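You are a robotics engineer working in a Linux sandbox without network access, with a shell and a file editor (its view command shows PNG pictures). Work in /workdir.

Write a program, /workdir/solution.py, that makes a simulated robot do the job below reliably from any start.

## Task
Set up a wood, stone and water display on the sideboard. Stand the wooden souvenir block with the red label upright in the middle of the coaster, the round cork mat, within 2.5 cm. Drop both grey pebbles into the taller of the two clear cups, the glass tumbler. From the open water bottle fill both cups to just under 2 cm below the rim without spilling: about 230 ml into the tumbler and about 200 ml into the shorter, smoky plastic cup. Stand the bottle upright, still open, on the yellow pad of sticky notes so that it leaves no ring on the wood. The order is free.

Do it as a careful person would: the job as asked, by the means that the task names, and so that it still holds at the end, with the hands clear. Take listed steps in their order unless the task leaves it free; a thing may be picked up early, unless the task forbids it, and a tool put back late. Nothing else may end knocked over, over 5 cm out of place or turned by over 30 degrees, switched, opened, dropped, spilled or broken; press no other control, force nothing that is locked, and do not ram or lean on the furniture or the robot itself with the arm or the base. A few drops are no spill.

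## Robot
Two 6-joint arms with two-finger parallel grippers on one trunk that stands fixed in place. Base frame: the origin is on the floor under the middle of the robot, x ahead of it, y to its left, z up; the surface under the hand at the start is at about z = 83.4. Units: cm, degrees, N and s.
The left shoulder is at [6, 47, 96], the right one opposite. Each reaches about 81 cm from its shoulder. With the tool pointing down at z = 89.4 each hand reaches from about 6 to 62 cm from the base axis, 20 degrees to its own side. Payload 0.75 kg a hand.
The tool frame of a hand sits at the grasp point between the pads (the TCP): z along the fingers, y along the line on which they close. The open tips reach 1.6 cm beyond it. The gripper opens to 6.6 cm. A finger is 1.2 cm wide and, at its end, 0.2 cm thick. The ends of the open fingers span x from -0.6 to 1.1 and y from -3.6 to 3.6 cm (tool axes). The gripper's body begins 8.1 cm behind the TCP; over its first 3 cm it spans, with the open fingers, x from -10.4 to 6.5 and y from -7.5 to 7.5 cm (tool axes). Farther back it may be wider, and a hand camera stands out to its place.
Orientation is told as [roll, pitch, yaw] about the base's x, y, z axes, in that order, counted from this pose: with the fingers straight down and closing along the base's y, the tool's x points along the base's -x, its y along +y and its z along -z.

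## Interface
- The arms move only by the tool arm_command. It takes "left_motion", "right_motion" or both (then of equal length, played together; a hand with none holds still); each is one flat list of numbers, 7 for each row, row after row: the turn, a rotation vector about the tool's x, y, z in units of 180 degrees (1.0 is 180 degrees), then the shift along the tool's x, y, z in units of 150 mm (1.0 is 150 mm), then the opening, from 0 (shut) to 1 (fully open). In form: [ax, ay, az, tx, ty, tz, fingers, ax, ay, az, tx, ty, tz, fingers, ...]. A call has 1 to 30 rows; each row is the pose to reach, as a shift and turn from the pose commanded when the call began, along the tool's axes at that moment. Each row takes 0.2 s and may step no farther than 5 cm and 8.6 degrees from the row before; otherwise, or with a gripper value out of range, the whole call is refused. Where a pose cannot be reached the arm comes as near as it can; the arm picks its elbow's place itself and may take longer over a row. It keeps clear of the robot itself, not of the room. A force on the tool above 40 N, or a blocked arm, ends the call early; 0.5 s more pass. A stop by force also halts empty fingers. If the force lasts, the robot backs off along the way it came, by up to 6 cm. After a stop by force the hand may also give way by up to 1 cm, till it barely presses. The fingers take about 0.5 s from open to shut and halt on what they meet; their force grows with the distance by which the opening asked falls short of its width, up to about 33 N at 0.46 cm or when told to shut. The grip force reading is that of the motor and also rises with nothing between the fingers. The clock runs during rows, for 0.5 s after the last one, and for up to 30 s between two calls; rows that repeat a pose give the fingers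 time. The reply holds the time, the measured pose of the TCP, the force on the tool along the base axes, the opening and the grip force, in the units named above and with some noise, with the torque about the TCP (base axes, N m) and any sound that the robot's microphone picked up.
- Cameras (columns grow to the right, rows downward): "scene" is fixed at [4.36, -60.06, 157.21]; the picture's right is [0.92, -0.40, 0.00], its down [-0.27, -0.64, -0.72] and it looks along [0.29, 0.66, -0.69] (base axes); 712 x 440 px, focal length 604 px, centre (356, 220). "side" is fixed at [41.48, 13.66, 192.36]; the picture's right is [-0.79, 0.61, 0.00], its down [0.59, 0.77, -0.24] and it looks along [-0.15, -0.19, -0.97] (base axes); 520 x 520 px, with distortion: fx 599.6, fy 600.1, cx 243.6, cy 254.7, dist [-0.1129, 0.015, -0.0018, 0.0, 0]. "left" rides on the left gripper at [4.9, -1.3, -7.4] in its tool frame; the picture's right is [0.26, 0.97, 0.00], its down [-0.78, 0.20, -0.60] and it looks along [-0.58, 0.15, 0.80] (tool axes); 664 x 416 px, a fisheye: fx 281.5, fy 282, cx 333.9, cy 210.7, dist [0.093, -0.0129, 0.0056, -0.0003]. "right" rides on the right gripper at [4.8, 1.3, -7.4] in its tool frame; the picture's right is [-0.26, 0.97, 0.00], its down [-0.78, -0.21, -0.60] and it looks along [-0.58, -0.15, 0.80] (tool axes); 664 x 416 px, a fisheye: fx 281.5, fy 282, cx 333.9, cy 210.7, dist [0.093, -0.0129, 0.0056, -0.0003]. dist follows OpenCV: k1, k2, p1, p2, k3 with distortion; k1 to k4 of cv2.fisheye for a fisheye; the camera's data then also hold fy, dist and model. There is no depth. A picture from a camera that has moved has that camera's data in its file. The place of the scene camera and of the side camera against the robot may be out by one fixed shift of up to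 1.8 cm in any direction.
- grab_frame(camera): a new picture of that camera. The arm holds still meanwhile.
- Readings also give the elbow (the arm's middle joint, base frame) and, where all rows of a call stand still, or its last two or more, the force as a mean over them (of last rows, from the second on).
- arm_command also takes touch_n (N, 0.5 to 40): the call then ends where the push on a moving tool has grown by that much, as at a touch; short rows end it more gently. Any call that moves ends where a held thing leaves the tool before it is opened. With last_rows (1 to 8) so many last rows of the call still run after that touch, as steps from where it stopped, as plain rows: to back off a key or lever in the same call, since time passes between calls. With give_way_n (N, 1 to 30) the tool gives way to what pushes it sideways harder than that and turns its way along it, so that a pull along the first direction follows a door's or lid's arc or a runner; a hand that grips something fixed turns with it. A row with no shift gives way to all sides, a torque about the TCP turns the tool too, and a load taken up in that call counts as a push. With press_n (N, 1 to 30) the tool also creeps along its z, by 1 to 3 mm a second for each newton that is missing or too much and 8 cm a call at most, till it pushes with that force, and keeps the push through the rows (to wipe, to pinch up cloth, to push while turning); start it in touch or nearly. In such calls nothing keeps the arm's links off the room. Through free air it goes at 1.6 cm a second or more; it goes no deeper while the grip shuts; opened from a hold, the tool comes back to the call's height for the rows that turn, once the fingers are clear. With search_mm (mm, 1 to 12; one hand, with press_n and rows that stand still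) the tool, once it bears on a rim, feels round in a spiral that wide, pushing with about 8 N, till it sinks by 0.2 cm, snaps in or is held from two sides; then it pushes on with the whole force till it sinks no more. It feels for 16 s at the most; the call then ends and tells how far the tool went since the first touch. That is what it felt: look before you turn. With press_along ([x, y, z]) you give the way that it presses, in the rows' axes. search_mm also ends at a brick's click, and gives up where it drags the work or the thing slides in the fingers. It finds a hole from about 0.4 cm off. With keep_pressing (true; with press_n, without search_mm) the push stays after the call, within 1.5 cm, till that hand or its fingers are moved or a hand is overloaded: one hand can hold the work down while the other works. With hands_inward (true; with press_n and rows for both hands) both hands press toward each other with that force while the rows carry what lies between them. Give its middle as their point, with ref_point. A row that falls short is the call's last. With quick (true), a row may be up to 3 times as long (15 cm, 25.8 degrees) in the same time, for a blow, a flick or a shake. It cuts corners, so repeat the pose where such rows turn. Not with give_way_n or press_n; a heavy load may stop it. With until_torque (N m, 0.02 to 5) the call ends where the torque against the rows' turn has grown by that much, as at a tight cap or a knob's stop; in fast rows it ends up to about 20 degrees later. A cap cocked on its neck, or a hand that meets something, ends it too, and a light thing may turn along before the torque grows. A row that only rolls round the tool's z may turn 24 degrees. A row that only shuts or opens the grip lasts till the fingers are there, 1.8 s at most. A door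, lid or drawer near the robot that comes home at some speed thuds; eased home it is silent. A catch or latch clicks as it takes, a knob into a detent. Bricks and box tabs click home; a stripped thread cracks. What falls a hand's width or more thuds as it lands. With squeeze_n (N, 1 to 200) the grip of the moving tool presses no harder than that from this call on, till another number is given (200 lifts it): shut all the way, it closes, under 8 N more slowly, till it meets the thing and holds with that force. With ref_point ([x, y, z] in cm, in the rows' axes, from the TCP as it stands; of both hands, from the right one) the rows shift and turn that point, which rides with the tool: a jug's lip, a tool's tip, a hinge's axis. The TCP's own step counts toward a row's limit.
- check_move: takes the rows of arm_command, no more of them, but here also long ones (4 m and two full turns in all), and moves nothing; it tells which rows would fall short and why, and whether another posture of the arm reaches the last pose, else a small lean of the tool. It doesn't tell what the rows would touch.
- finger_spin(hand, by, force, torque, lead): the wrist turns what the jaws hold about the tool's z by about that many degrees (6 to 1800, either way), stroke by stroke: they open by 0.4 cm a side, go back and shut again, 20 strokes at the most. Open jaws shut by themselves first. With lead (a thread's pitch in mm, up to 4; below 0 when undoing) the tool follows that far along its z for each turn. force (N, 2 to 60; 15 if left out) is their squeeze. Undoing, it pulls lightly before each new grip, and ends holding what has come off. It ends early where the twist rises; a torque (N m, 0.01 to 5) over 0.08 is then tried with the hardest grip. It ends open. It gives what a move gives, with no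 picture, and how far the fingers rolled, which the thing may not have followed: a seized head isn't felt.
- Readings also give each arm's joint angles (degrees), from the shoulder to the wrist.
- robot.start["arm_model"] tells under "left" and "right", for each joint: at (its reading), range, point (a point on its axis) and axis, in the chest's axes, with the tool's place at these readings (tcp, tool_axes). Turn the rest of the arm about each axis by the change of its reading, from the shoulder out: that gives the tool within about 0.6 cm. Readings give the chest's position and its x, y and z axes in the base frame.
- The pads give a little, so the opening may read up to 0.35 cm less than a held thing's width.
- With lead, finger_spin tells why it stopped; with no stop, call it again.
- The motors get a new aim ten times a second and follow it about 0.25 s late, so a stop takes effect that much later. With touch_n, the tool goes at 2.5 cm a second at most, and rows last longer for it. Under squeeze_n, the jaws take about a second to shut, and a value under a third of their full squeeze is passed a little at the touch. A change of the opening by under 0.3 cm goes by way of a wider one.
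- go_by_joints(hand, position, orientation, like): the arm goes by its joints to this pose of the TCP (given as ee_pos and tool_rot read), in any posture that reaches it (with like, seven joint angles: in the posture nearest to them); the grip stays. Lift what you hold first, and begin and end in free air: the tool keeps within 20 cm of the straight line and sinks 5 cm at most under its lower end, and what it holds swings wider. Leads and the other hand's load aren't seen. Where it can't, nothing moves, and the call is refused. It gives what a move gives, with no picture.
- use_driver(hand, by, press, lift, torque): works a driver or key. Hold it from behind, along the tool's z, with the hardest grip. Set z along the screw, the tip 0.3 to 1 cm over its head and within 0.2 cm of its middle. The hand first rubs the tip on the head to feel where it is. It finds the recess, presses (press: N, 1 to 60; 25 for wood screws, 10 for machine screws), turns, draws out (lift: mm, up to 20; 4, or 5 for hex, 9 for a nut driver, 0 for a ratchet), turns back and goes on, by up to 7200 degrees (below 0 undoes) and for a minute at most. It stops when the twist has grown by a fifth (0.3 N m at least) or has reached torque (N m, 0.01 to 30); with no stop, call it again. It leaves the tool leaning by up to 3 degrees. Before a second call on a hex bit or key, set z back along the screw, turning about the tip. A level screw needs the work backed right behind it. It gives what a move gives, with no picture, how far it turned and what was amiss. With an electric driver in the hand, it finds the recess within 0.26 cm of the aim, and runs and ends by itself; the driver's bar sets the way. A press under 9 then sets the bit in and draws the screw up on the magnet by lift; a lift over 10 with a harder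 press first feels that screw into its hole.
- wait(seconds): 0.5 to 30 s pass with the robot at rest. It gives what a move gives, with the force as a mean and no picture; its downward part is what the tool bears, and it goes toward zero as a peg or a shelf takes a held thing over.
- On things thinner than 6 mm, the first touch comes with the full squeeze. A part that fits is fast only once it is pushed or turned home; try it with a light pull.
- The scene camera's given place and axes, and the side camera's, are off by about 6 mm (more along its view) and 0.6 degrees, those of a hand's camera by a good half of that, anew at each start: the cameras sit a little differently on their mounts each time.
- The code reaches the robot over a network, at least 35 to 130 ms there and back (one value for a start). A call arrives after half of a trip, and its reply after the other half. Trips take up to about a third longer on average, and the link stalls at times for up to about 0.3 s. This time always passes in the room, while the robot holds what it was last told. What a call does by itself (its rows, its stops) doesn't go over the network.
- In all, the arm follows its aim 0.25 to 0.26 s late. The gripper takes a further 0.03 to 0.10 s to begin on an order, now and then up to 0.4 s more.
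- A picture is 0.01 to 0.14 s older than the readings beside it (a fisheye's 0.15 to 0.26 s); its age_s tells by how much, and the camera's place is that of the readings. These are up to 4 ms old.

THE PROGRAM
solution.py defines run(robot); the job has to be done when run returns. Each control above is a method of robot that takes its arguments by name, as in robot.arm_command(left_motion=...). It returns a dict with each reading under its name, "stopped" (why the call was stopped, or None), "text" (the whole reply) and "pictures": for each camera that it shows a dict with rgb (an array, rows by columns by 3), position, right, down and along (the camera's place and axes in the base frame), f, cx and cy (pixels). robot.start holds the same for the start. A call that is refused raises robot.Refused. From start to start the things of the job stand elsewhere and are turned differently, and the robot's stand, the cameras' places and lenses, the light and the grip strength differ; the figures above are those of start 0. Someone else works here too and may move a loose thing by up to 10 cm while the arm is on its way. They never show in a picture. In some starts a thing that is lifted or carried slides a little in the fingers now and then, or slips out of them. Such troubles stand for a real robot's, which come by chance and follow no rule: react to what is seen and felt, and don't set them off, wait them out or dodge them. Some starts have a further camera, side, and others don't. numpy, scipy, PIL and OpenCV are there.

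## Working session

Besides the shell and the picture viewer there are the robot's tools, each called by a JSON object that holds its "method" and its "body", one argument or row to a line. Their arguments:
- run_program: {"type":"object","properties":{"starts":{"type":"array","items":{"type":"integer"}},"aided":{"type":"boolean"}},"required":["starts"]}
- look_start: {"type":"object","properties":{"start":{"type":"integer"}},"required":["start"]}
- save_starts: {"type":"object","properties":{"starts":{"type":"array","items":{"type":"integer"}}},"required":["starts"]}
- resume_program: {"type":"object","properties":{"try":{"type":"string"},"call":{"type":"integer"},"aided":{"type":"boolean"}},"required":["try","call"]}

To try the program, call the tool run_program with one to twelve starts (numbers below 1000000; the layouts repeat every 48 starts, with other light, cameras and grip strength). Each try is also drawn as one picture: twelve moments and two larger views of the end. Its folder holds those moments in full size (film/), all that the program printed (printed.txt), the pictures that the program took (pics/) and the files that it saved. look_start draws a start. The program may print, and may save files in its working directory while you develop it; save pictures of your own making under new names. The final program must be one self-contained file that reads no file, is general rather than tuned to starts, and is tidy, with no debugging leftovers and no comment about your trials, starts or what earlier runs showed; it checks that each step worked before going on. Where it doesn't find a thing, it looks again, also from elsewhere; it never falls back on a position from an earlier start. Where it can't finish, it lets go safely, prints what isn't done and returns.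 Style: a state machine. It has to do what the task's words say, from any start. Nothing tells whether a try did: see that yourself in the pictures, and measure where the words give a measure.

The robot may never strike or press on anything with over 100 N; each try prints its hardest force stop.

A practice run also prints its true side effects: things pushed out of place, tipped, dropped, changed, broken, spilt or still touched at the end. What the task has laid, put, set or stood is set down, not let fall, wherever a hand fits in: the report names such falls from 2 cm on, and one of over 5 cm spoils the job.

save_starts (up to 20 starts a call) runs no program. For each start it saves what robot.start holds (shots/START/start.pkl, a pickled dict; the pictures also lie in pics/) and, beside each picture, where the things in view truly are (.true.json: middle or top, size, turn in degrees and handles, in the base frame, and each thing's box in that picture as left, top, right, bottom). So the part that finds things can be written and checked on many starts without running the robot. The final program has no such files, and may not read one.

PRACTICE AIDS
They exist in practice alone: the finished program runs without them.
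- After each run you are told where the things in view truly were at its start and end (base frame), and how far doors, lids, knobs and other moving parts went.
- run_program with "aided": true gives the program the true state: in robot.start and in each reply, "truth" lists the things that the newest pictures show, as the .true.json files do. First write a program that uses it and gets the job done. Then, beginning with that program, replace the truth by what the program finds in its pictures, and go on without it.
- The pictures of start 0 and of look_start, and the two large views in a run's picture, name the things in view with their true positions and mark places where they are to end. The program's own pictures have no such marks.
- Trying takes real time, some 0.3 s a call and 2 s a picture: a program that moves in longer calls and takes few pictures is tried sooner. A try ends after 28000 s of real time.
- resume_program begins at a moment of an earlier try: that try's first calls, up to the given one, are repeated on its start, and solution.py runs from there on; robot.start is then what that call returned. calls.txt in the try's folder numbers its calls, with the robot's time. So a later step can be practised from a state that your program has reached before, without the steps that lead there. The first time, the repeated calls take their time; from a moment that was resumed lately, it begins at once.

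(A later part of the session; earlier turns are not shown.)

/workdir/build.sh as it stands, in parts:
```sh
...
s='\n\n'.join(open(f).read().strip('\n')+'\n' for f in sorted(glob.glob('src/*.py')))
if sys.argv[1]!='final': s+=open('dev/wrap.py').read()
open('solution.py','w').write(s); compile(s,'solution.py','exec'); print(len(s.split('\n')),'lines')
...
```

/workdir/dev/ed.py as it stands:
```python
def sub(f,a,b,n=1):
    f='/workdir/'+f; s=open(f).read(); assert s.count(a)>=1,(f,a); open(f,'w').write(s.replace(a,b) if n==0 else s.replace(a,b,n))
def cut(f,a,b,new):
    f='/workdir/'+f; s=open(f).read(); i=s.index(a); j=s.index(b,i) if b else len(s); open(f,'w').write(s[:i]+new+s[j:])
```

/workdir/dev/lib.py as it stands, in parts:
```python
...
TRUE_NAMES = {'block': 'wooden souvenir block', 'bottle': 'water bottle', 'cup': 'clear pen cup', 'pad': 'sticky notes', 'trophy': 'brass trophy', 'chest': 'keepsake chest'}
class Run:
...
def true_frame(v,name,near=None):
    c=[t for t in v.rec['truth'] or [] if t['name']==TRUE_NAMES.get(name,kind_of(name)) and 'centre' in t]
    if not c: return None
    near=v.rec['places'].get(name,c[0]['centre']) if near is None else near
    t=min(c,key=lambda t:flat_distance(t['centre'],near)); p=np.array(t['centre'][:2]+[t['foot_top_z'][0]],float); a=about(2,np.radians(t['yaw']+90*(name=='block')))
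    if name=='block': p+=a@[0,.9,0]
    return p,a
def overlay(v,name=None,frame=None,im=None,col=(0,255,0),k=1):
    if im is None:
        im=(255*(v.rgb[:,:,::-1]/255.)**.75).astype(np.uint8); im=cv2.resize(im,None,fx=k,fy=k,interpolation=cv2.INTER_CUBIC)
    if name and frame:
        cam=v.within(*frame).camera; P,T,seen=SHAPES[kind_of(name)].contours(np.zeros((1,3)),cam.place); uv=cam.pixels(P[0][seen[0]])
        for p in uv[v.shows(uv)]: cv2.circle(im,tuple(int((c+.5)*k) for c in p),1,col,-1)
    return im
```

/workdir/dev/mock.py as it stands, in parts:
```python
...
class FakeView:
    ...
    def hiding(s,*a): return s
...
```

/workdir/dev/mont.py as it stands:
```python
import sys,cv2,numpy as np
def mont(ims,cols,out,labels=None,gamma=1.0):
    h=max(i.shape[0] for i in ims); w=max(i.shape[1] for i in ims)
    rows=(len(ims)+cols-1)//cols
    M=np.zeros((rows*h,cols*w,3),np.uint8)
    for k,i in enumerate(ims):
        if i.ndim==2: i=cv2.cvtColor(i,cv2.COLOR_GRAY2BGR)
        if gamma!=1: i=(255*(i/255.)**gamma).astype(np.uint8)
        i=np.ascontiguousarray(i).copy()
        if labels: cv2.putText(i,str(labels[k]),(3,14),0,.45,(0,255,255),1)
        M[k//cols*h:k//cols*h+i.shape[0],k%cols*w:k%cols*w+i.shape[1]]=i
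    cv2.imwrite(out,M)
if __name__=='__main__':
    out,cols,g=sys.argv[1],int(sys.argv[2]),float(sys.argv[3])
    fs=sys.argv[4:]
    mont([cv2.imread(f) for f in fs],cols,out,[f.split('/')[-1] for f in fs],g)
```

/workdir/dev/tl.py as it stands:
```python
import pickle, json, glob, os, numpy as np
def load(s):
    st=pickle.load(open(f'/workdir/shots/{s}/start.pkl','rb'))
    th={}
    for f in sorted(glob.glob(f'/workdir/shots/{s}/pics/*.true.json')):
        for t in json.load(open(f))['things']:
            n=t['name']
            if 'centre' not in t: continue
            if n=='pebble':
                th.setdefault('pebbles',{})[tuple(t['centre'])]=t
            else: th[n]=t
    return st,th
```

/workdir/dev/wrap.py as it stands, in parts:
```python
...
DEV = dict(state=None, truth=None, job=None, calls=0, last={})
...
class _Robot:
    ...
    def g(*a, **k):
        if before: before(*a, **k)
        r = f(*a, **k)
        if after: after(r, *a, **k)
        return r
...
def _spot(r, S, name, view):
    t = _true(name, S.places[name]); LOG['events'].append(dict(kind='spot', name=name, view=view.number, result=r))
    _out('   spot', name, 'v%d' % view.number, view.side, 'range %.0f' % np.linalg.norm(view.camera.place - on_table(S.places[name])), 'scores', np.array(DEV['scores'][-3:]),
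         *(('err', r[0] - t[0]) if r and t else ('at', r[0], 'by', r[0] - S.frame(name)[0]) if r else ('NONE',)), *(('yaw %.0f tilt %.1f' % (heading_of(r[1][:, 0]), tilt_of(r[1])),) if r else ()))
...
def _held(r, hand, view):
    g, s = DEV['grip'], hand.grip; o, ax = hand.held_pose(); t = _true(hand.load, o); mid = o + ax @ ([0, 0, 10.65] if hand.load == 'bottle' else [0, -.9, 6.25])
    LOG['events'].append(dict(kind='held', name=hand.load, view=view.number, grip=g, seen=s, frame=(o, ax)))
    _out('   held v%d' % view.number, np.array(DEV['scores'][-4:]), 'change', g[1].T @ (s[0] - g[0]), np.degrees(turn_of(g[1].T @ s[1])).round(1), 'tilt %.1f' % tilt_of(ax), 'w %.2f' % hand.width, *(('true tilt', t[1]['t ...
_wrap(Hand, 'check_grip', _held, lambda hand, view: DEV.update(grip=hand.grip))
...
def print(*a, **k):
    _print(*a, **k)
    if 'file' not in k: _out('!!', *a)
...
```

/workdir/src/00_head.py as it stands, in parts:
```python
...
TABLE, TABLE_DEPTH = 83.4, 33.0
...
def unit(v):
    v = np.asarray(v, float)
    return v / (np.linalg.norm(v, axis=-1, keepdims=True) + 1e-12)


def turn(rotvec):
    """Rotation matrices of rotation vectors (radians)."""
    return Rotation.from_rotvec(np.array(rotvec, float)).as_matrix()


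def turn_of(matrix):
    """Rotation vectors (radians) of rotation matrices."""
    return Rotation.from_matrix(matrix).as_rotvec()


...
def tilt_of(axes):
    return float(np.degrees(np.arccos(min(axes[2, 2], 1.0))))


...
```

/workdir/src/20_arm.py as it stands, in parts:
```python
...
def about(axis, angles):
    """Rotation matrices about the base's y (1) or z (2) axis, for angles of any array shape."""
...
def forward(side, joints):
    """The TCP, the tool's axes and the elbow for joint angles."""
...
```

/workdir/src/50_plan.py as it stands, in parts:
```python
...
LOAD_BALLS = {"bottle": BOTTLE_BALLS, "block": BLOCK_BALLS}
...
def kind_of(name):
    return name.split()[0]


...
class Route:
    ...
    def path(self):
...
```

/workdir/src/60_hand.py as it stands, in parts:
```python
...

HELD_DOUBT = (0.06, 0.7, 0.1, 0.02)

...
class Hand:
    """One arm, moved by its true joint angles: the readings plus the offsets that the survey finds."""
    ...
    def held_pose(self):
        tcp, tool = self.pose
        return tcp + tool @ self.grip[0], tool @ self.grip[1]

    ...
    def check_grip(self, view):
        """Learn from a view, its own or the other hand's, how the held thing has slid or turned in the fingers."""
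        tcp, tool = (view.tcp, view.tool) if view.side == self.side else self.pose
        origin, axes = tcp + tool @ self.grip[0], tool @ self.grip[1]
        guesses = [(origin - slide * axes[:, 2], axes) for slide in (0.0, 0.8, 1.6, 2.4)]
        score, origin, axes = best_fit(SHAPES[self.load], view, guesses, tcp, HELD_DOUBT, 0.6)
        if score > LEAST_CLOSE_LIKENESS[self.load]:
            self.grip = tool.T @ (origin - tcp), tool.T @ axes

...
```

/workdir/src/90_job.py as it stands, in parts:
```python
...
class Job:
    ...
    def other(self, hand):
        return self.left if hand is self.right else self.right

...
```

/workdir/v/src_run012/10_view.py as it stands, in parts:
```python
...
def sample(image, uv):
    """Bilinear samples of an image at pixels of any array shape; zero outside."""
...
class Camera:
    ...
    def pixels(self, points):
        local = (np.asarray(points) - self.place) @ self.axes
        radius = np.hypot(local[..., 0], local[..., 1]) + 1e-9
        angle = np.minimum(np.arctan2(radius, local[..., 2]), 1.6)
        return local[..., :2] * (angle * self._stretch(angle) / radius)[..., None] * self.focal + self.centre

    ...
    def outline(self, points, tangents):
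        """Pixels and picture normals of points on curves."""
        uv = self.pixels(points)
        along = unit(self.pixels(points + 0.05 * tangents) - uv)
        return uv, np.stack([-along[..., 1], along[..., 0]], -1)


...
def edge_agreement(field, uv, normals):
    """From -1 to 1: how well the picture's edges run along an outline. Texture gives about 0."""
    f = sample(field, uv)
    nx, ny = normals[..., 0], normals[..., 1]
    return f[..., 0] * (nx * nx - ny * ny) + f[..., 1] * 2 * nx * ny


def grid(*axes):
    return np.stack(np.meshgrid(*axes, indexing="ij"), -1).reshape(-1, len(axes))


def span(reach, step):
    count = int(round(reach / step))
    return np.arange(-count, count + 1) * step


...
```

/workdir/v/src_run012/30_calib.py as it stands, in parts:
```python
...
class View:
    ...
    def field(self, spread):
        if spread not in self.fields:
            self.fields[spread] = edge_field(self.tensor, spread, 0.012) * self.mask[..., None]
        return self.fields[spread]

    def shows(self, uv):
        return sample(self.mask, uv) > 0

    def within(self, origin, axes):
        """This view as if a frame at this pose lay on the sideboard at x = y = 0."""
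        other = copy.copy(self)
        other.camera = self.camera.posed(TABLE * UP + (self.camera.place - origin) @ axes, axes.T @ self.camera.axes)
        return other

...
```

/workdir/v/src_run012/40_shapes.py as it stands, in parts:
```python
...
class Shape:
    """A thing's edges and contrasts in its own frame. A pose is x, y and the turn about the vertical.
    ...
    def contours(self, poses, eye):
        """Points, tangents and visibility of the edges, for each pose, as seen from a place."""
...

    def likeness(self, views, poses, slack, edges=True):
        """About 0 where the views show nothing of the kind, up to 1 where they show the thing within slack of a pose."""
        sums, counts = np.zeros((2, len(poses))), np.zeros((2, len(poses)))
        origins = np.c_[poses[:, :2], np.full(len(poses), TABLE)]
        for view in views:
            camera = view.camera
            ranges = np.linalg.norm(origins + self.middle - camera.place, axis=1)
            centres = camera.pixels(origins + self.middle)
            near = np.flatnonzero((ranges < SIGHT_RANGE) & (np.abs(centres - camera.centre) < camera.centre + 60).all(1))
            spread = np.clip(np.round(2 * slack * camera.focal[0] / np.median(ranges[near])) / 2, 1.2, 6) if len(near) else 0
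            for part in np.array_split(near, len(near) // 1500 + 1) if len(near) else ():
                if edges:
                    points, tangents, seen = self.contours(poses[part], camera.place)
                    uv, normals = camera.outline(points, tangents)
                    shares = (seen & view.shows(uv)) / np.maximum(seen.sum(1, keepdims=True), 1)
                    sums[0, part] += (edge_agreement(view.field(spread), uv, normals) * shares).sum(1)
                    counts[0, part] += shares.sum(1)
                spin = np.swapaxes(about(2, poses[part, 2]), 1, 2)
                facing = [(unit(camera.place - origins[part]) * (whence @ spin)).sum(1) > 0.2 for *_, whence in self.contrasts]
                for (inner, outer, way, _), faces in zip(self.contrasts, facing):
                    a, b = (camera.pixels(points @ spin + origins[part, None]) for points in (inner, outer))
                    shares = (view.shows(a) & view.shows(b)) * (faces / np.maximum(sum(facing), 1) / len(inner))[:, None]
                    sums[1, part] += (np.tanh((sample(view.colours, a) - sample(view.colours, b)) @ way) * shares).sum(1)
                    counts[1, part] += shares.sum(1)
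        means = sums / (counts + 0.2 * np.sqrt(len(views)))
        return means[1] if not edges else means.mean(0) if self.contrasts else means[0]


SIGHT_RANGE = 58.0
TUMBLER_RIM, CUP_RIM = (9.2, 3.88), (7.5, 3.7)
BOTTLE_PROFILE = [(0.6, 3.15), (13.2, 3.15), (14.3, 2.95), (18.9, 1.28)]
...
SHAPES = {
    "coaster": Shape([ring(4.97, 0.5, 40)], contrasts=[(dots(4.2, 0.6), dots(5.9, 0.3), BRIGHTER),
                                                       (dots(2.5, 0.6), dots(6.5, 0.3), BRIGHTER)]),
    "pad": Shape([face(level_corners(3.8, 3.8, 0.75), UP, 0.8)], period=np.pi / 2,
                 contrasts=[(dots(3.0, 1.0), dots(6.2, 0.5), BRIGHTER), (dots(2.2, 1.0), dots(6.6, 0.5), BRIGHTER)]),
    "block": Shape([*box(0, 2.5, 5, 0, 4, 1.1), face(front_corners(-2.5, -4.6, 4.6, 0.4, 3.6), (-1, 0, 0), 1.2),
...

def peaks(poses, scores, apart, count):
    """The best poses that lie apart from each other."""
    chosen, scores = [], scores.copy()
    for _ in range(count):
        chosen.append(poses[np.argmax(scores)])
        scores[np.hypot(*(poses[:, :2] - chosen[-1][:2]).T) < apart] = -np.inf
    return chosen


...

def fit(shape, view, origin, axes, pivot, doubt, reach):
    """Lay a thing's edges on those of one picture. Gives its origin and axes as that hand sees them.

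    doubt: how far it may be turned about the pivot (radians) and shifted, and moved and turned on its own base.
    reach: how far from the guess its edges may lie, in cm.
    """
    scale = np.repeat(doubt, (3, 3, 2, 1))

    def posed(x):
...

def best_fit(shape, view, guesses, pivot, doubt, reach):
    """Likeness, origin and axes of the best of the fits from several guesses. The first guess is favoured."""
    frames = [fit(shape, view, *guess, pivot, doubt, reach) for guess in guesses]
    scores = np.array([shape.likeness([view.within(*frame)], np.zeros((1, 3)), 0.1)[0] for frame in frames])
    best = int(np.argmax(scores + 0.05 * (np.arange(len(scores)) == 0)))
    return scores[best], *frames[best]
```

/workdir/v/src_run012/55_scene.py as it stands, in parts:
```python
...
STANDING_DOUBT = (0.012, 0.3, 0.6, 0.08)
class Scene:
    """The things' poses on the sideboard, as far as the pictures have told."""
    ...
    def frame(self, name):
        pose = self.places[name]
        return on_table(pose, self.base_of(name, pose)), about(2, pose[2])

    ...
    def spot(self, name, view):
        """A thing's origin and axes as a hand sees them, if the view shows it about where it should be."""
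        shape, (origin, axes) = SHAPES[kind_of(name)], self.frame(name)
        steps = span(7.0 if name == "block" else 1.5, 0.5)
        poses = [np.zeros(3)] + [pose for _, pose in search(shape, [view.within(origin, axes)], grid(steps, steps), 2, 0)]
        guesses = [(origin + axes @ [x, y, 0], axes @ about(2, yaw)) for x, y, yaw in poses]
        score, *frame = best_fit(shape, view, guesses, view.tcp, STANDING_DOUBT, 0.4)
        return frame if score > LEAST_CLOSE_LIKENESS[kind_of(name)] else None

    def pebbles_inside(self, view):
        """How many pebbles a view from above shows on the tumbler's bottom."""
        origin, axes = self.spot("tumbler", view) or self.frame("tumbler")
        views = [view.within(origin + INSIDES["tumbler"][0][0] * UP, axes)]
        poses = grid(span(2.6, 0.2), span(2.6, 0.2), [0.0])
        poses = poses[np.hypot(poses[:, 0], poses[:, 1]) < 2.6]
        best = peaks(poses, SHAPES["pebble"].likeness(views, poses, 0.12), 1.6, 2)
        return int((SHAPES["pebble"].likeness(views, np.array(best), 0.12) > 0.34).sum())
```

View /workdir/v/a.png

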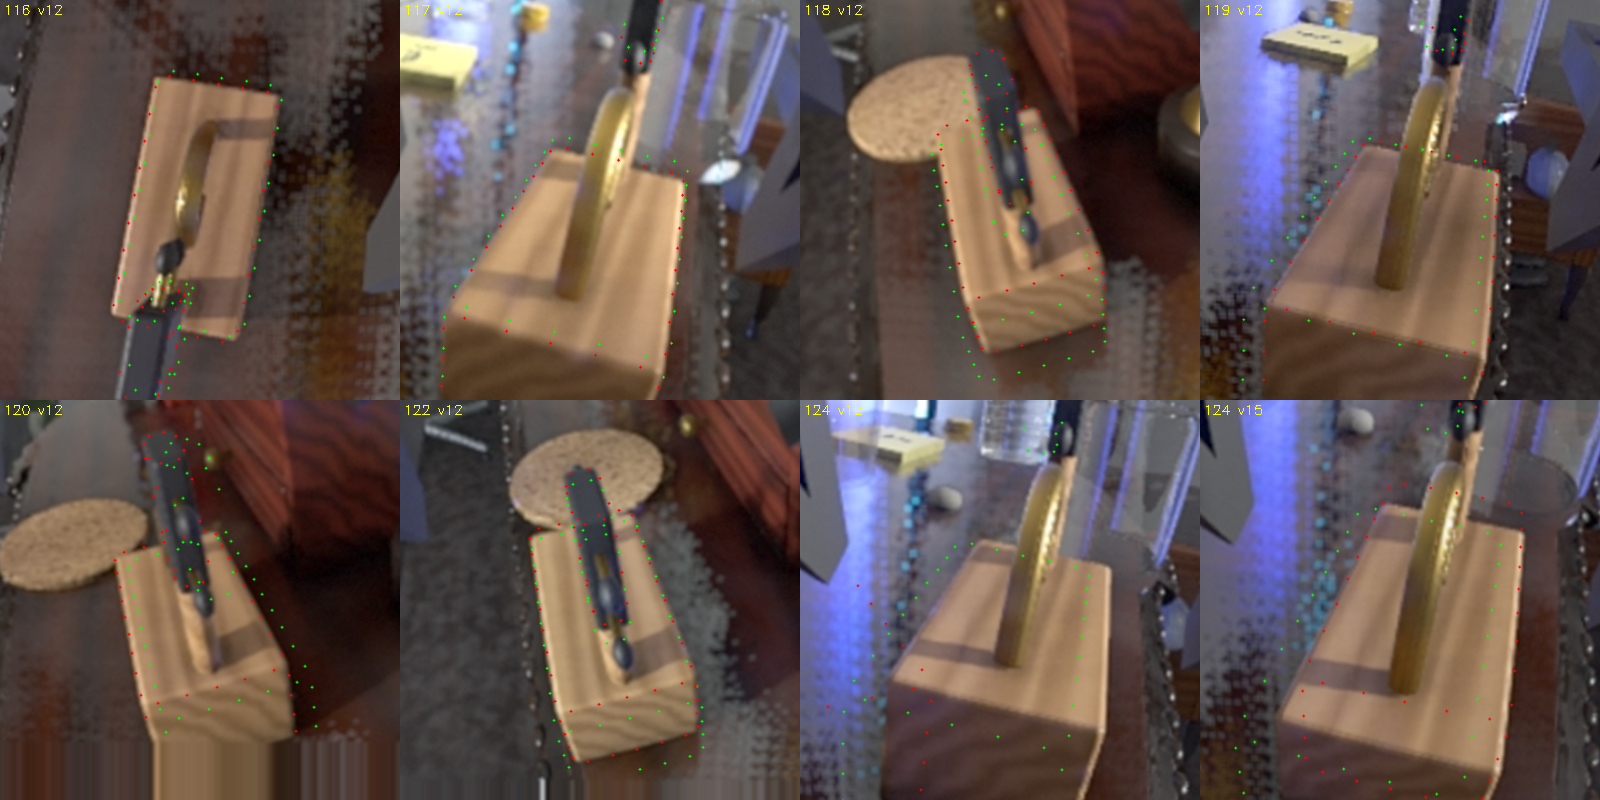

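```bash
cd /workdir; cp -r src v/src_run013b; python - <<'E'
exec(open('/workdir/dev/ed.py').read())
f='src/40_shapes.py'
cut(f,"    def likeness(self","SIGHT_RANGE = ",'''    def edge_sums(self, view, poses, spread):
        """How well a view's edges run along the thing's, summed over the share of them that it shows, and that share."""
        points, tangents, seen = self.contours(poses, view.camera.place)
        uv, normals = view.camera.outline(points, tangents)
        shares = (seen & view.shows(uv)) / np.maximum(seen.sum(1, keepdims=True), 1)
        return np.array([(edge_agreement(view.field(spread), uv, normals) * shares).sum(1), shares.sum(1)])

    def contrast_sums(self, view, poses):
        """The same for the contrasts."""
        origins, spin = np.c_[poses[:, :2], np.full(len(poses), TABLE)], np.swapaxes(about(2, poses[:, 2]), 1, 2)
        facing = [(unit(view.camera.place - origins) * (whence @ spin)).sum(1) > 0.2 for *_, whence in self.contrasts]
        sums = np.zeros((2, len(poses)))
        for (inner, outer, way, _), faces in zip(self.contrasts, facing):
            a, b = (view.camera.pixels(points @ spin + origins[:, None]) for points in (inner, outer))
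            shares = (view.shows(a) & view.shows(b)) * (faces / np.maximum(sum(facing), 1) / len(inner))[:, None]
            sums += (np.tanh((sample(view.colours, a) - sample(view.colours, b)) @ way) * shares).sum(1), shares.sum(1)
        return sums

    def likeness(self, views, poses, slack, by_contrast=0.5):
        """About 0 where the views show nothing of the kind, up to 1 where they show the thing within slack of a pose."""
        edges, contrasts = np.zeros((2, 2, len(poses)))
        by_contrast = by_contrast if self.contrasts else 0.0
        middles = np.c_[poses[:, :2], np.full(len(poses), TABLE)] + self.middle
        for view in views:
            camera = view.camera
            ranges = np.linalg.norm(middles - camera.place, axis=1)
            framed = (np.abs(camera.pixels(middles) - camera.centre) < camera.centre + 60).all(1)
            near = np.flatnonzero(framed & (ranges < SIGHT_RANGE))
            for part in np.array_split(near, len(near) // 1000 + 1) if len(near) else ():
                if by_contrast < 1:
                    spread = np.round(2 * slack * camera.focal[0] / np.median(ranges[near])) / 2
                    edges[:, part] += self.edge_sums(view, poses[part], np.clip(spread, 1.2, 6))
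                if by_contrast > 0:
                    contrasts[:, part] += self.contrast_sums(view, poses[part])
        means = [total / (shown + 0.2 * np.sqrt(len(views))) for total, shown in (edges, contrasts)]
        return (1 - by_contrast) * means[0] + by_contrast * means[1]


''')
cut(f,"def peaks(","def fit(",'''def peaks(spots, scores, apart, count):
    """The numbers of the best spots that lie apart from each other."""
    chosen, scores = [], scores.copy()
    for _ in range(count):
        chosen.append(np.argmax(scores))
        scores[np.linalg.norm(spots - spots[chosen[-1]], axis=1) < apart] = -np.inf
    return chosen


def search(shape, views, places, count=6, yaw=None):
    """The likeliest poses of a thing near the places, and near a yaw if one is given, with their likeness."""
    turns = np.arange(0, shape.period - 0.01, np.pi / 12) if yaw is None else yaw + span(np.pi / 4, np.pi / 12)
    if shape.period:
        coarse = places[::3]
        poses = np.c_[np.repeat(coarse, len(turns[::2]), 0), np.tile(turns[::2], len(coarse))]
        seeds = poses[peaks(poses[:, :2], shape.likeness(views, poses, 0, by_contrast=1), 3.0, count)]
    else:
        poses = np.c_[places, np.zeros(len(places))]
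        seeds = poses[peaks(places, shape.likeness(views, poses, 0.33), 2.5, count)]
    found = []
    for pose in seeds:
        if shape.period:
            poses = [pose[0], pose[1], 0] + grid(span(1.5, 0.5), span(1.5, 0.5), turns)
            pose = poses[np.argmax(shape.likeness(views, poses, 0.38))]
        poses = pose + grid(span(0.6, 0.15), span(0.6, 0.15), span(0.13, 0.045) if shape.period else [0.0])
        scores = shape.likeness(views, poses, 0.16)
        found.append((float(scores.max()), poses[np.argmax(scores)]))
    return sorted(found, key=lambda entry: -entry[0])


''')
cut(f,"def best_fit(",None,'''def best_fit(shape, view, frames, poses, pivot, doubt):
    """Likeness, origin and axes of a thing's best fit to a close view, tried at poses in each of some frames."""
    scores = np.concatenate([shape.likeness([view.within(*frame)], poses, 0.25, 0.2) for frame in frames])
    origins = np.concatenate([origin + poses[:, :2] @ axes[:, :2].T for origin, axes in frames])
    spins = np.concatenate([axes @ about(2, poses[:, 2]) for _, axes in frames])
    chosen = peaks(np.c_[origins, 8 * spins[:, 0]], scores, 0.8, 5)
    fits = [fit(shape, view, origins[k], spins[k], pivot, doubt, 0.35) for k in chosen]
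    scores = [shape.likeness([view.within(*frame)], np.zeros((1, 3)), 0.08, 0.2)[0] for frame in fits]
    return max(scores), *fits[int(np.argmax(scores))]
''')
f='src/55_scene.py'
cut(f,"        steps = span(7.0 if","        return frame if score",'''        poses = grid(span(3.0, 0.3), span(3.0, 0.3), span(0.12, 0.06) if shape.period else [0.0])
        score, *frame = best_fit(shape, view, [(origin, axes)], poses, view.tcp, STANDING_DOUBT)
''')
sub(f,'best = peaks(poses, SHAPES["pebble"].likeness(views, poses, 0.12), 1.6, 2)','best = poses[peaks(poses, SHAPES["pebble"].likeness(views, poses, 0.12), 1.6, 2)]')
sub('dev/wrap.py',"np.array(DEV['scores'][-3:])","np.array(DEV['scores'][-5:])")
sub('dev/wrap.py',"np.array(DEV['scores'][-4:])","np.array(DEV['scores'][-5:])")
E
cat > dev/t48.py <<'E'
exec(open('/workdir/dev/lib.py').read())
# replay all spot events of a kind: t48.py RUNS kind [pics]
L=[]; _l=Shape.likeness
def lk(*a,**k):
    r=_l(*a,**k)
    if len(r)==1: L.append(r[0])
    return r
Shape.likeness=lk
ims=[];lab=[]
for d in sorted(glob.glob('runs/'+sys.argv[1])):
    if not os.path.exists(d+'/log.pkl'): continue
    R=Run(d.split('/')[1])
    for e in R.events:
        if e['kind']=='spot' and kind_of(e['name']) in sys.argv[2].split(','):
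            v=R.view(e['view']); S=Scene(); S.places={k:p.copy() for k,p in v.rec['places'].items()}; n=e['name']; L.clear(); t0=time.time()
            if n in('coaster','pad'):
                for side,(load,grip,q) in v.rec['loads'].items():
                    if load in LOAD_BALLS: tcp,tool,_=forward(side,q); v=v.hiding(load,tcp+tool@grip[0],tool@grip[1])
            r=S.spot(n,v); t=true_frame(v,n) or S.frame(n)
            print(R.name[-3:],n,'v%d'%v.number,v.rec['state'],'rng %.0f'%np.linalg.norm(v.camera.place-t[0]),np.sort(L)[::-1],'err',r[0]-t[0] if r else None,'was',e['result'][0]-t[0] if e['result'] else None,'%.1fs'%(time.time()-t0))
            K=2;H=int(sys.argv[3]) if len(sys.argv)>3 else 50; im=overlay(v,n,r,k=K); c=v.camera.pixels(t[0]+SHAPES[kind_of(n)].middle)
            ims.append(cv2.getRectSubPix(im,(2*H*K,2*H*K),tuple(map(float,(c+.5)*K)))[::-1,::-1].copy()); lab.append('%s v%d'%(R.name[-3:],v.number))
if os.path.exists('v/a.png'): os.remove('v/a.png')
mont(ims,max(1600//(2*H*K),1),'v/a.png',lab)
E
python dev/t48.py '013*' block 100
```

```text
116 block v12 pick_block rng 26 [0.58 0.58 0.51 0.36 0.36] err [-0.17 -0.26 -0.03] was [-0.17 -0.29  0.03] 0.3s
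117 block v12 pick_block rng 19 [0.53 0.42 0.38 0.3  0.28] err [ 0.04  0.02 -0.41] was [ 0.03 -0.   -0.41] 0.3s
118 block v12 pick_block rng 27 [0.56 0.55 0.5  0.42 0.38] err [0.39 1.01 0.24] was [0.42 1.02 0.23] 0.3s
119 block v12 pick_block rng 19 [0.52 0.4  0.37 0.34 0.2 ] err [-0.4  -0.31 -0.13] was [-0.4  -0.31 -0.13] 0.3s
120 block v12 pick_block rng 26 [0.56 0.47 0.39 0.35 0.35] err [-0.53  0.77  0.1 ] was [-0.53  0.76  0.12] 0.3s
121 block v12 pick_block rng 27 [0.62 0.55 0.51 0.49 0.28] err [0.38 0.7  0.01] was [ 0.33  0.69 -0.14] 0.3s
122 block v12 pick_block rng 27 [0.62 0.61 0.53 0.47 0.34] err [ 0.04  1.03 -0.23] was [ 0.04  1.03 -0.22] 0.3s
124 block v12 pick_block rng 19 [0.59 0.59 0.45 0.4  0.26] err [-0.75 -0.7   0.17] was [6.   2.1  0.13] 0.3s
124 block v15 pick_block rng 19 [0.53 0.46 0.46 0.43 0.42] err [-0.64 -0.76 -0.02] was [-0.75 -2.11  0.09] 0.3s
127 block v12 pick_block rng 27 [0.61 0.61 0.51 0.46 0.38] err [-0.7  -0.34  0.  ] was [-0.7  -0.34  0.03] 0.3s
```

```bash
cd /workdir; python - <<'E'
exec(open('/workdir/dev/ed.py').read())
sub('src/55_scene.py',"        poses = grid(span(3.0, 0.3), span(3.0, 0.3), span(0.12, 0.06) if shape.period else [0.0])\n","""        steps, turns = (span(7.2, 0.3), span(0.1, 0.1)) if shape.period else (span(2.4, 0.3), [0.0])
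""")
sub('src/55_scene.py',"[(origin, axes)], poses, view.tcp","[(origin, axes)], grid(steps, steps, turns), view.tcp")
cut('src/60_hand.py',"        guesses = [(origin - slide","        if score > LEAST","""        frames = [(tcp + swing @ (origin - tcp - slide * axes[:, 2]), swing @ axes)
                  for swing in turn(span(0.21, 0.07)[:, None] * tool[:, 1]) for slide in np.arange(-0.6, 2.5, 0.6)]
        poses = grid(span(1.2, 0.3), span(1.2, 0.3), [0.0])
        score, origin, axes = best_fit(SHAPES[self.load], view, frames, poses, tcp, HELD_DOUBT)
""")
sub('src/60_hand.py',"HELD_DOUBT = (0.06, 0.7, 0.1, 0.02)","HELD_DOUBT = (0.03, 0.4, 0.1, 0.02)")
E
cat > dev/t49.py <<'E'
exec(open('/workdir/dev/lib.py').read())
# replay held events: t49.py RUNS kind HALF [first]
L=[]; _l=Shape.likeness
def lk(*a,**k):
    r=_l(*a,**k)
    if len(r)==1: L.append(r[0])
    return r
Shape.likeness=lk
ims=[];lab=[]
for d in sorted(glob.glob('runs/'+sys.argv[1])):
    if not os.path.exists(d+'/log.pkl'): continue
    R=Run(d.split('/')[1]); grip=None
    for e in R.events:
        if e['kind']=='held' and e['name']==sys.argv[2]:
            v=R.view(e['view']); n=e['name']; L.clear(); t0=time.time()
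            side=[s for s,l in v.rec['loads'].items() if l[0]==n][0]; h=Hand.__new__(Hand); h.side=side; h.load=n; h.grip=g=grip or e['grip']; h.readings=v.rec['loads'][side][2]; h.offsets=np.zeros(6); h.width=v.rec['width']
            h.check_grip(v); o,a=h.held_pose(); tt=[t for t in v.rec['truth'] or [] if t['name']==TRUE_NAMES[n] and 'centre' in t]; grip=h.grip
            mid=o+a@([0,0,10.65] if n=='bottle' else [0,-.9,6.25])
            print(R.name[-3:],'v%d'%v.number,v.rec['state'][:5],np.sort(L)[::-1][:4],'chg',g[1].T@(h.grip[0]-g[0]),np.degrees(turn_of(g[1].T@h.grip[1])).round(1),'tilt %.1f'%tilt_of(a),*((tt[0]['tilt'],'err',mid-tt[0]['centre']) if tt else ()))
            K=2 if n=='block' else 1;H=int(sys.argv[3]); im=overlay(v,n,(o,a),k=K); c=v.camera.pixels(o+a@SHAPES[n].middle)
            if n=='bottle': c=np.array([332,208.])
            ims.append(cv2.getRectSubPix(im,(2*H*K,2*H*K),tuple(map(float,(c+.5)*K)))[::-1,::-1].copy()); lab.append('%s v%d'%(R.name[-3:],v.number))
if os.path.exists('v/a.png'): os.remove('v/a.png')
ims=ims[::int(sys.argv[4])] if len(sys.argv)>4 else ims; lab=lab[::int(sys.argv[4])] if len(sys.argv)>4 else lab
mont(ims,max(1620//(2*H*K),1),'v/a.png',lab)
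E
python dev/t49.py '013*' block 80
```

```text
116 v13 place [0.51 0.51 0.47 0.41] chg [0.5  0.98 0.46] [1.  0.5 0. ] tilt 1.1 0 err [0.65 0.53 0.41]
117 v13 place [0.38 0.37 0.34 0.3 ] chg [0. 0. 0.] [0. 0. 0.] tilt 0.5 1 err [-0.14  0.18 -0.39]
118 v13 place [0.51 0.46 0.45 0.37] chg [ 1.13 -2.79 -0.98] [-12.2  -0.5  -0.2] tilt 12.2 11 err [1.09 0.39 0.06]
119 v13 place [0.4  0.4  0.33 0.31] chg [0. 0. 0.] [0. 0. 0.] tilt 0.5 1 err [-0.18 -0.29 -0.04]
120 v13 place [0.52 0.43 0.41 0.4 ] chg [ 1.14 -0.67 -0.2 ] [-0.2 -0.2  0.1] tilt 0.2 0 err [ 0.54  0.02 -0.03]
121 v13 place [0.49 0.47 0.46 0.44] chg [-0.15 -0.32 -0.09] [-3.5 -1.1 -0.3] tilt 3.9 2 err [ 0.09  0.46 -0.67]
122 v13 place [0.54 0.54 0.53 0.47] chg [ 1.28 -1.01 -0.5 ] [ 0.2 -1.   0.5] tilt 1.0 0 err [ 0.7  -0.26 -0.79]
124 v16 place [0.34 0.31 0.3  0.28] chg [0. 0. 0.] [0. 0. 0.] tilt 0.4 1 err [-0.41 -1.93  0.14]
127 v13 place [0.51 0.5  0.47 0.45] chg [0.29 1.17 0.02] [0.3 0.4 0.1] tilt 0.8 0 err [ 0.25  0.51 -0.02]
```

View /workdir/v/a.png

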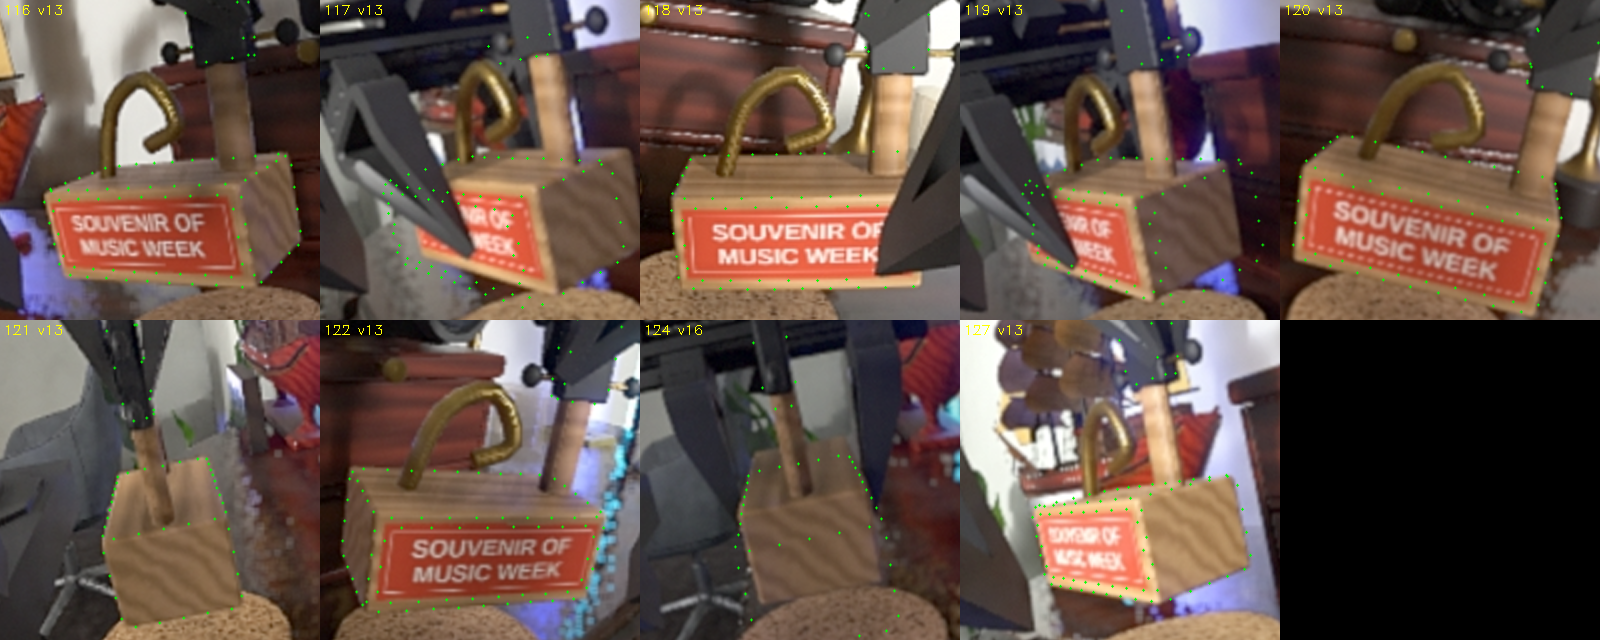

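```bash
cd /workdir; python dev/t49.py '013*' bottle 200 6
```

```text
116 v24 aim_b [0.56 0.53 0.49 0.42] chg [ 0.72 -0.15  0.52] [-0.2 -3.3  0. ] tilt 3.1 2 err [ 0.07 -0.05  0.74]
116 v26 aim_b [0.6  0.59 0.59 0.46] chg [-0.08  0.17 -0.02] [ 0.6  0.2 -0. ] tilt 46.0 46 err [0.08 0.07 0.62]
116 v37 aim_b [0.57 0.57 0.57 0.46] chg [ 0.01  0.03 -0.  ] [ 0.2 -0.  -0. ] tilt 46.1 46 err [0.03 0.05 0.58]
116 v39 aim_b [0.57 0.57 0.5  0.48] chg [ 0.33 -0.11 -0.  ] [-0.4 -1.2 -0. ] tilt 44.9 45 err [ 0.06 -0.01  0.64]
116 v50 place [0.56 0.56 0.56 0.43] chg [-0.38  0.1   0.  ] [ 0.3  1.4 -0. ] tilt 1.5 1 err [-0.04 -0.11  0.66]
117 v24 aim_b [0.6  0.59 0.56 0.48] chg [-0.01 -0.12  0.16] [0.2 1.3 0. ] tilt 1.6 0 err [ 0.29 -1.01 -0.01]
117 v26 aim_b [0.57 0.56 0.55 0.54] chg [0.03 0.07 0.  ] [ 0.2 -0.4 -0. ] tilt 44.8 45 err [ 0.39 -0.72 -0.05]
117 v38 aim_b [0.57 0.53 0.52 0.51] chg [ 0.07 -0.01  0.01] [ 0.  -0.2  0. ] tilt 46.2 46 err [ 0.43 -0.68 -0.12]
117 v40 aim_b [0.55 0.54 0.48 0.45] chg [ 0.21 -0.11 -0.01] [-0.4 -0.6 -0. ] tilt 45.3 45 err [ 0.64 -0.93 -0.03]
117 v83 aim_b [0.55 0.49 0.47 0.46] chg [ 0.03 -0.03  0.01] [-0.1 -0.2  0. ] tilt 45.6 45 err [ 0.66 -0.9   0.07]
117 v85 aim_b [0.54 0.47 0.45 0.45] chg [ 0.02 -0.01  0.  ] [-0.  -0.1  0. ] tilt 45.5 45 err [ 0.65 -0.93  0.11]
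117 v117 aim_b [0.55 0.5  0.48 0.47] chg [-0.09  0.07 -0.01] [0.2 0.4 0. ] tilt 45.8 45 err [ 0.6  -0.93  0.04]
117 v119 aim_b [0.55 0.5  0.48 0.46] chg [0. 0. 0.] [ 0. -0.  0.] tilt 45.4 45 err [ 0.62 -0.87  0.04]
117 v152 place [0.54 0.52 0.5  0.47] chg [-0.12 -0.03  0.03] [-0.1  0.3  0. ] tilt 0.7 1 err [ 0.5  -0.93 -0.06]
118 v24 aim_b [0.58 0.58 0.56 0.5 ] chg [ 0.81 -0.04  0.66] [-0.2 -1.6  0. ] tilt 1.9 0 err [0.9  0.42 0.96]
118 v26 aim_b [0.58 0.58 0.57 0.5 ] chg [-0.07  0.02 -0.02] [-0.   0.1  0. ] tilt 45.2 46 err [0.56 0.61 0.51]
118 v39 aim_b [0.57 0.56 0.54 0.48] chg [ 0.07 -0.03  0.01] [ 0.  -0.2 -0. ] tilt 46.2 47 err [0.59 0.55 0.57]
118 v41 aim_b [0.58 0.58 0.5  0.48] chg [ 0. -0.  0.] [-0.  0.  0.] tilt 45.1 45 err [0.63 0.57 0.88]
118 v52 place [0.57 0.57 0.52 0.51] chg [ 0.13 -0.04  0.03] [-0.2 -0.5  0. ] tilt 1.3 3 err [0.87 0.34 1.18]
119 v41 aim_b [0.55 0.55 0.52 0.45] chg [-0.04 -0.    0.14] [ 0.4  1.8 -0. ] tilt 2.9 1 err [-0.35  0.39 -0.11]
119 v43 aim_b [0.55 0.54 0.43 0.42] chg [ 0.25 -0.04  0.07] [-0.2 -1.5 -0. ] tilt 44.9 45 err [-0.37  0.36  0.01]
119 v53 aim_b [0.48 0.47 0.35 0.35] chg [ 0.28 -0.08  0.03] [-0.2 -1.1  0. ] tilt 45.3 45 err [-0.3   0.36 -0.04]
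119 v55 aim_b [0.53 0.53 0.47 0.37] chg [ 0.08 -0.02 -0.02] [-0.1 -0.1 -0. ] tilt 45.3 45 err [-0.14  0.26  0.11]
119 v65 place [0.51 0.51 0.5  0.42] chg [-0.28  0.13  0.01] [0.6 1.  0. ] tilt 1.4 1 err [-0.29  0.27  0.  ]
120 v24 aim_b [0.55 0.54 0.53 0.51] chg [ 0.21 -0.06  0.21] [ 0.2 -0.6  0. ] tilt 1.1 1 err [-0.4   0.3   0.39]
120 v26 aim_b [0.59 0.59 0.54 0.52] chg [0.04 0.07 0.02] [ 0.1 -0.4  0. ] tilt 44.9 45 err [-0.52  0.44  0.14]
120 v37 aim_b [0.56 0.55 0.52 0.49] chg [-0.  -0.1 -0. ] [-0.2  0.2  0. ] tilt 46.5 47 err [-0.41  0.38  0.31]
120 v39 aim_b [0.53 0.53 0.49 0.48] chg [ 0.77 -0.2  -0.33] [-0.7 -3.5 -0.1] tilt 45.2 45 err [-0.29 -0.05  0.27]
120 v50 place [0.55 0.51 0.49 0.41] chg [-0.42  0.32  0.25] [1.2 1.1 0. ] tilt 2.3 2 err [-0.45  0.17  0.5 ]
121 v27 aim_b [0.6  0.6  0.59 0.54] chg [-1.13 -0.09 -0.48] [-0.4  1.2  0. ] tilt 1.9 1 err [-0.53 -0.06 -0.52]
121 v29 aim_b [0.59 0.58 0.58 0.47] chg [0.25 0.05 0.03] [ 0.  -1.1  0. ] tilt 44.3 44 err [-0.32  0.01 -0.4 ]
121 v40 aim_b [0.58 0.58 0.58 0.42] chg [0.04 0.04 0.  ] [ 0.3 -0.2  0. ] tilt 44.2 44 err [-0.32 -0.04 -0.39]
121 v42 aim_b [0.55 0.54 0.51 0.41] chg [-0.11 -0.03 -0.02] [-0.3  0.6  0. ] tilt 45.4 44 err [-0.19 -0.   -0.28]
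121 v52 place [0.56 0.56 0.55 0.44] chg [0.13 0.02 0.02] [ 0.2 -0.8  0. ] tilt 6.5 5 err [-0.32  0.04 -0.48]
122 v37 aim_b [0.56 0.55 0.55 0.53] chg [ 1.18 -0.18  0.11] [-0.8 -4.1 -0. ] tilt 3.8 0 err [0.5  0.16 0.  ]
122 v39 aim_b [0.62 0.61 0.6  0.48] chg [-0.68  0.09 -0.07] [0.4 2.5 0. ] tilt 44.6 44 err [ 0.23 -0.1  -0.01]
122 v50 aim_b [0.6  0.58 0.56 0.52] chg [ 0.27 -0.02  0.03] [-0.1 -1.1 -0. ] tilt 46.6 46 err [ 0.42 -0.19  0.05]
122 v52 aim_b [0.62 0.61 0.59 0.45] chg [ 0.02  0.11 -0.07] [ 0.7 -2.1 -0. ] tilt 43.7 43 err [0.33 0.25 0.  ]
122 v63 place [0.62 0.59 0.55 0.48] chg [0.01 0.03 0.01] [ 0.1 -0.   0. ] tilt 1.1 1 err [ 0.35  0.53 -0.13]
124 v27 aim_b [0.62 0.61 0.58 0.58] chg [-0.05  0.    0.24] [ 0.6  0.6 -0. ] tilt 0.7 1 err [-0.3   0.12  0.31]
124 v29 aim_b [0.62 0.62 0.57 0.54] chg [0.23 0.05 0.07] [-0.  -1.1  0. ] tilt 44.5 45 err [-0.3   0.22  0.36]
124 v40 aim_b [0.62 0.62 0.6  0.49] chg [ 0.32 -0.03 -0.35] [-0.  -1.6  0. ] tilt 46.6 47 err [-0.3  -0.11  0.18]
124 v42 aim_b [0.65 0.65 0.65 0.65] chg [ 0.05 -0.07  0.44] [-0.3  0.3  0. ] tilt 44.8 45 err [-0.06  0.37  0.65]
124 v56 place [0.62 0.61 0.61 0.56] chg [ 0.01  0.03 -0.43] [ 0.  -0.6  0. ] tilt 0.4 2 err [-0.27  0.18  0.06]
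127 v24 aim_b [0.63 0.59 0.56 0.55] chg [ 0.4  -0.07  0.27] [ 0.  -1.1 -0. ] tilt 0.4 1 err [-0.49 -0.45  0.19]
127 v26 aim_b [0.59 0.57 0.55 0.43] chg [ 0.   -0.05  0.  ] [-0.1 -0.   0. ] tilt 44.4 44 err [-0.37 -0.22  0.12]
127 v40 aim_b [0.6  0.57 0.56 0.47] chg [0.09 0.03 0.02] [-0.  -0.4  0. ] tilt 47.3 47 err [-0.36 -0.27  0.12]
127 v42 aim_b [0.61 0.61 0.6  0.5 ] chg [0.05 0.01 0.01] [ 0.1 -0.2  0. ] tilt 45.2 45 err [-0.3  -0.52  0.2 ]
127 v54 place [0.61 0.58 0.57 0.55] chg [-0.05 -0.03 -0.02] [-0.2  0.2  0. ] tilt 0.5 0 err [-0.35 -0.54  0.09]
```

View /workdir/v/a.png

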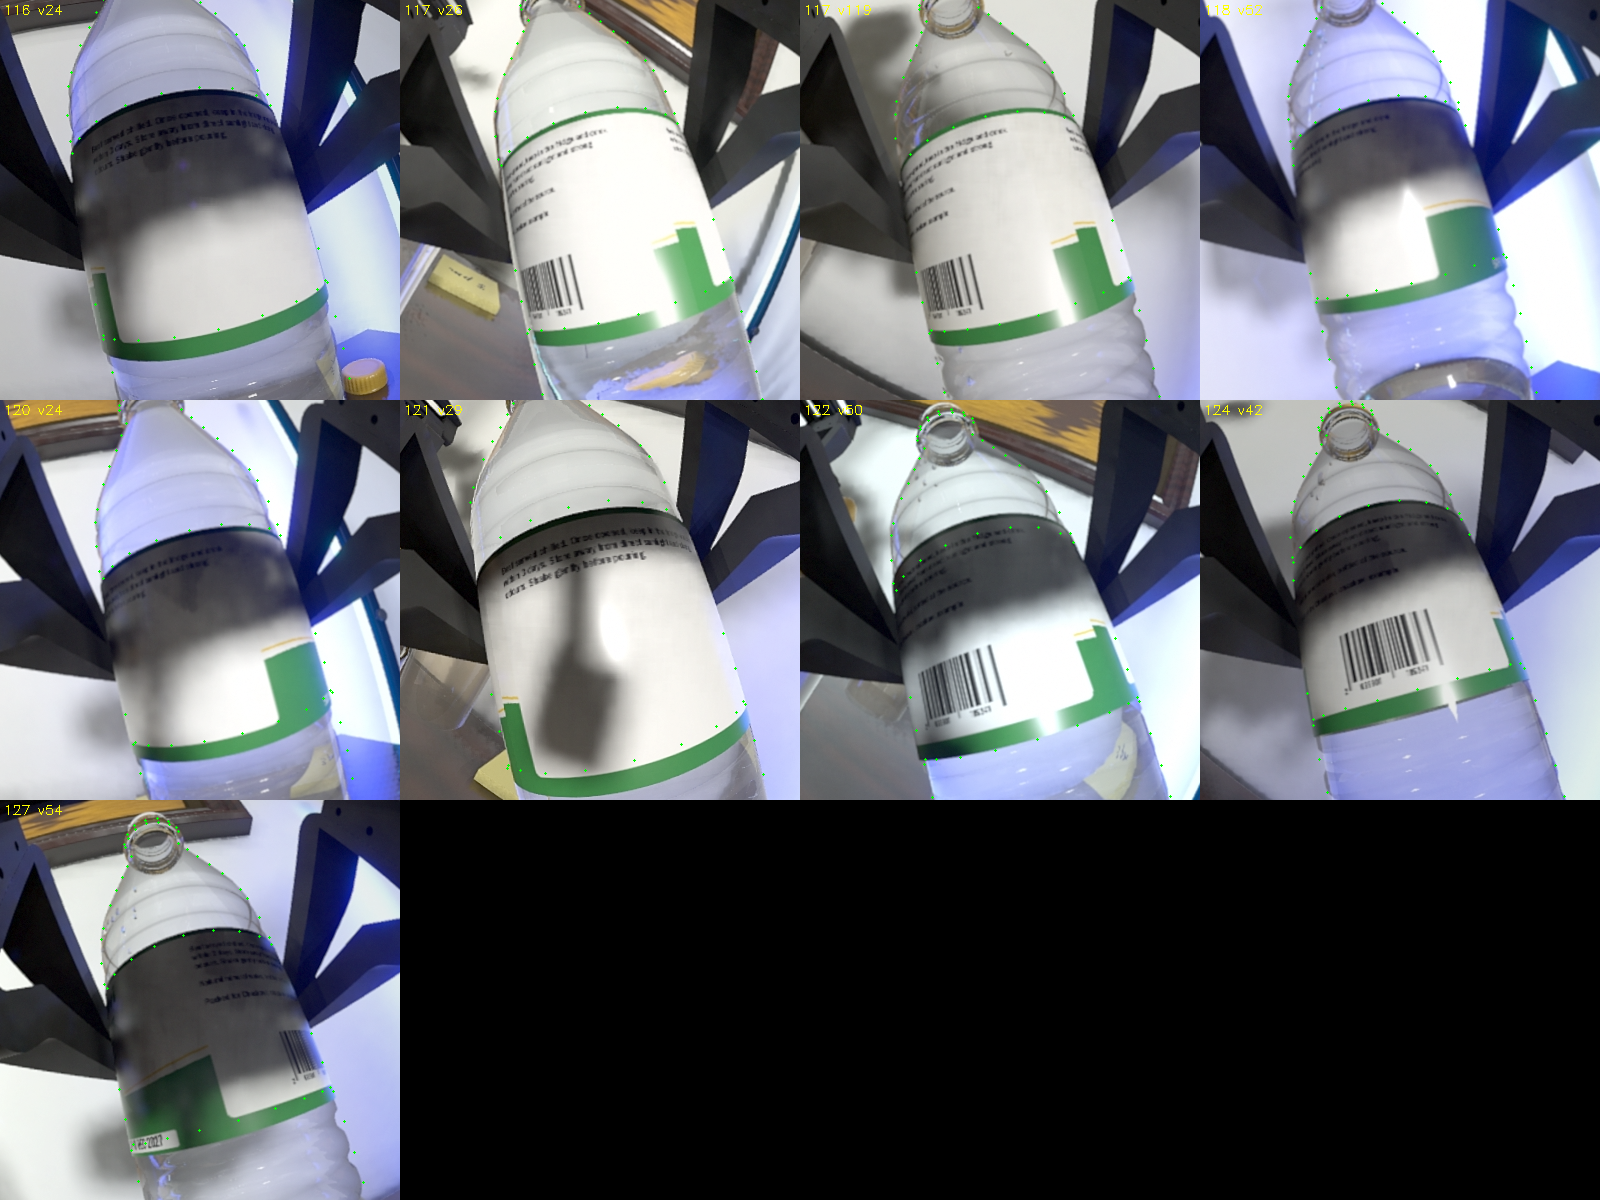

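```bash
cd /workdir; cat > dev/t50.py <<'E'
exec(open('/workdir/dev/lib.py').read())
ims=[];lab=[]
hs=np.arange(22,-0.5,-0.025)
for d in sorted(glob.glob('runs/013*')):
    if not os.path.exists(d+'/log.pkl'): continue
    R=Run(d.split('/')[1])
    for e in R.events:
        if e['kind']=='spot' and e['name']=='bottle' and e['result']:
            v=R.view(e['view']); o,a=e['result']; cam=v.within(o,a).camera; hd=np.arctan2(cam.place[1],cam.place[0])+np.linspace(-.9,.9,70)
            r=np.interp(hs,*zip(*BOTTLE_PROFILE)); P=np.stack([r[:,None]*np.cos(hd),r[:,None]*np.sin(hd),TABLE+hs[:,None]+0*hd],-1)
            im=sample(v.rgb[:,:,::-1].copy(),cam.pixels(P)); im=(255*(im/255.)**.7).astype(np.uint8)
            for h in range(22): im[int((22-h)/.025),:8 if h%5 else 20]=(0,0,255)
            ims.append(im); lab.append('%.1f'%(o[2]-TABLE))
os.remove('v/a.png'); mont(ims,20,'v/a.png',lab)
E
python dev/t50.py
```

```text
(no output)
```

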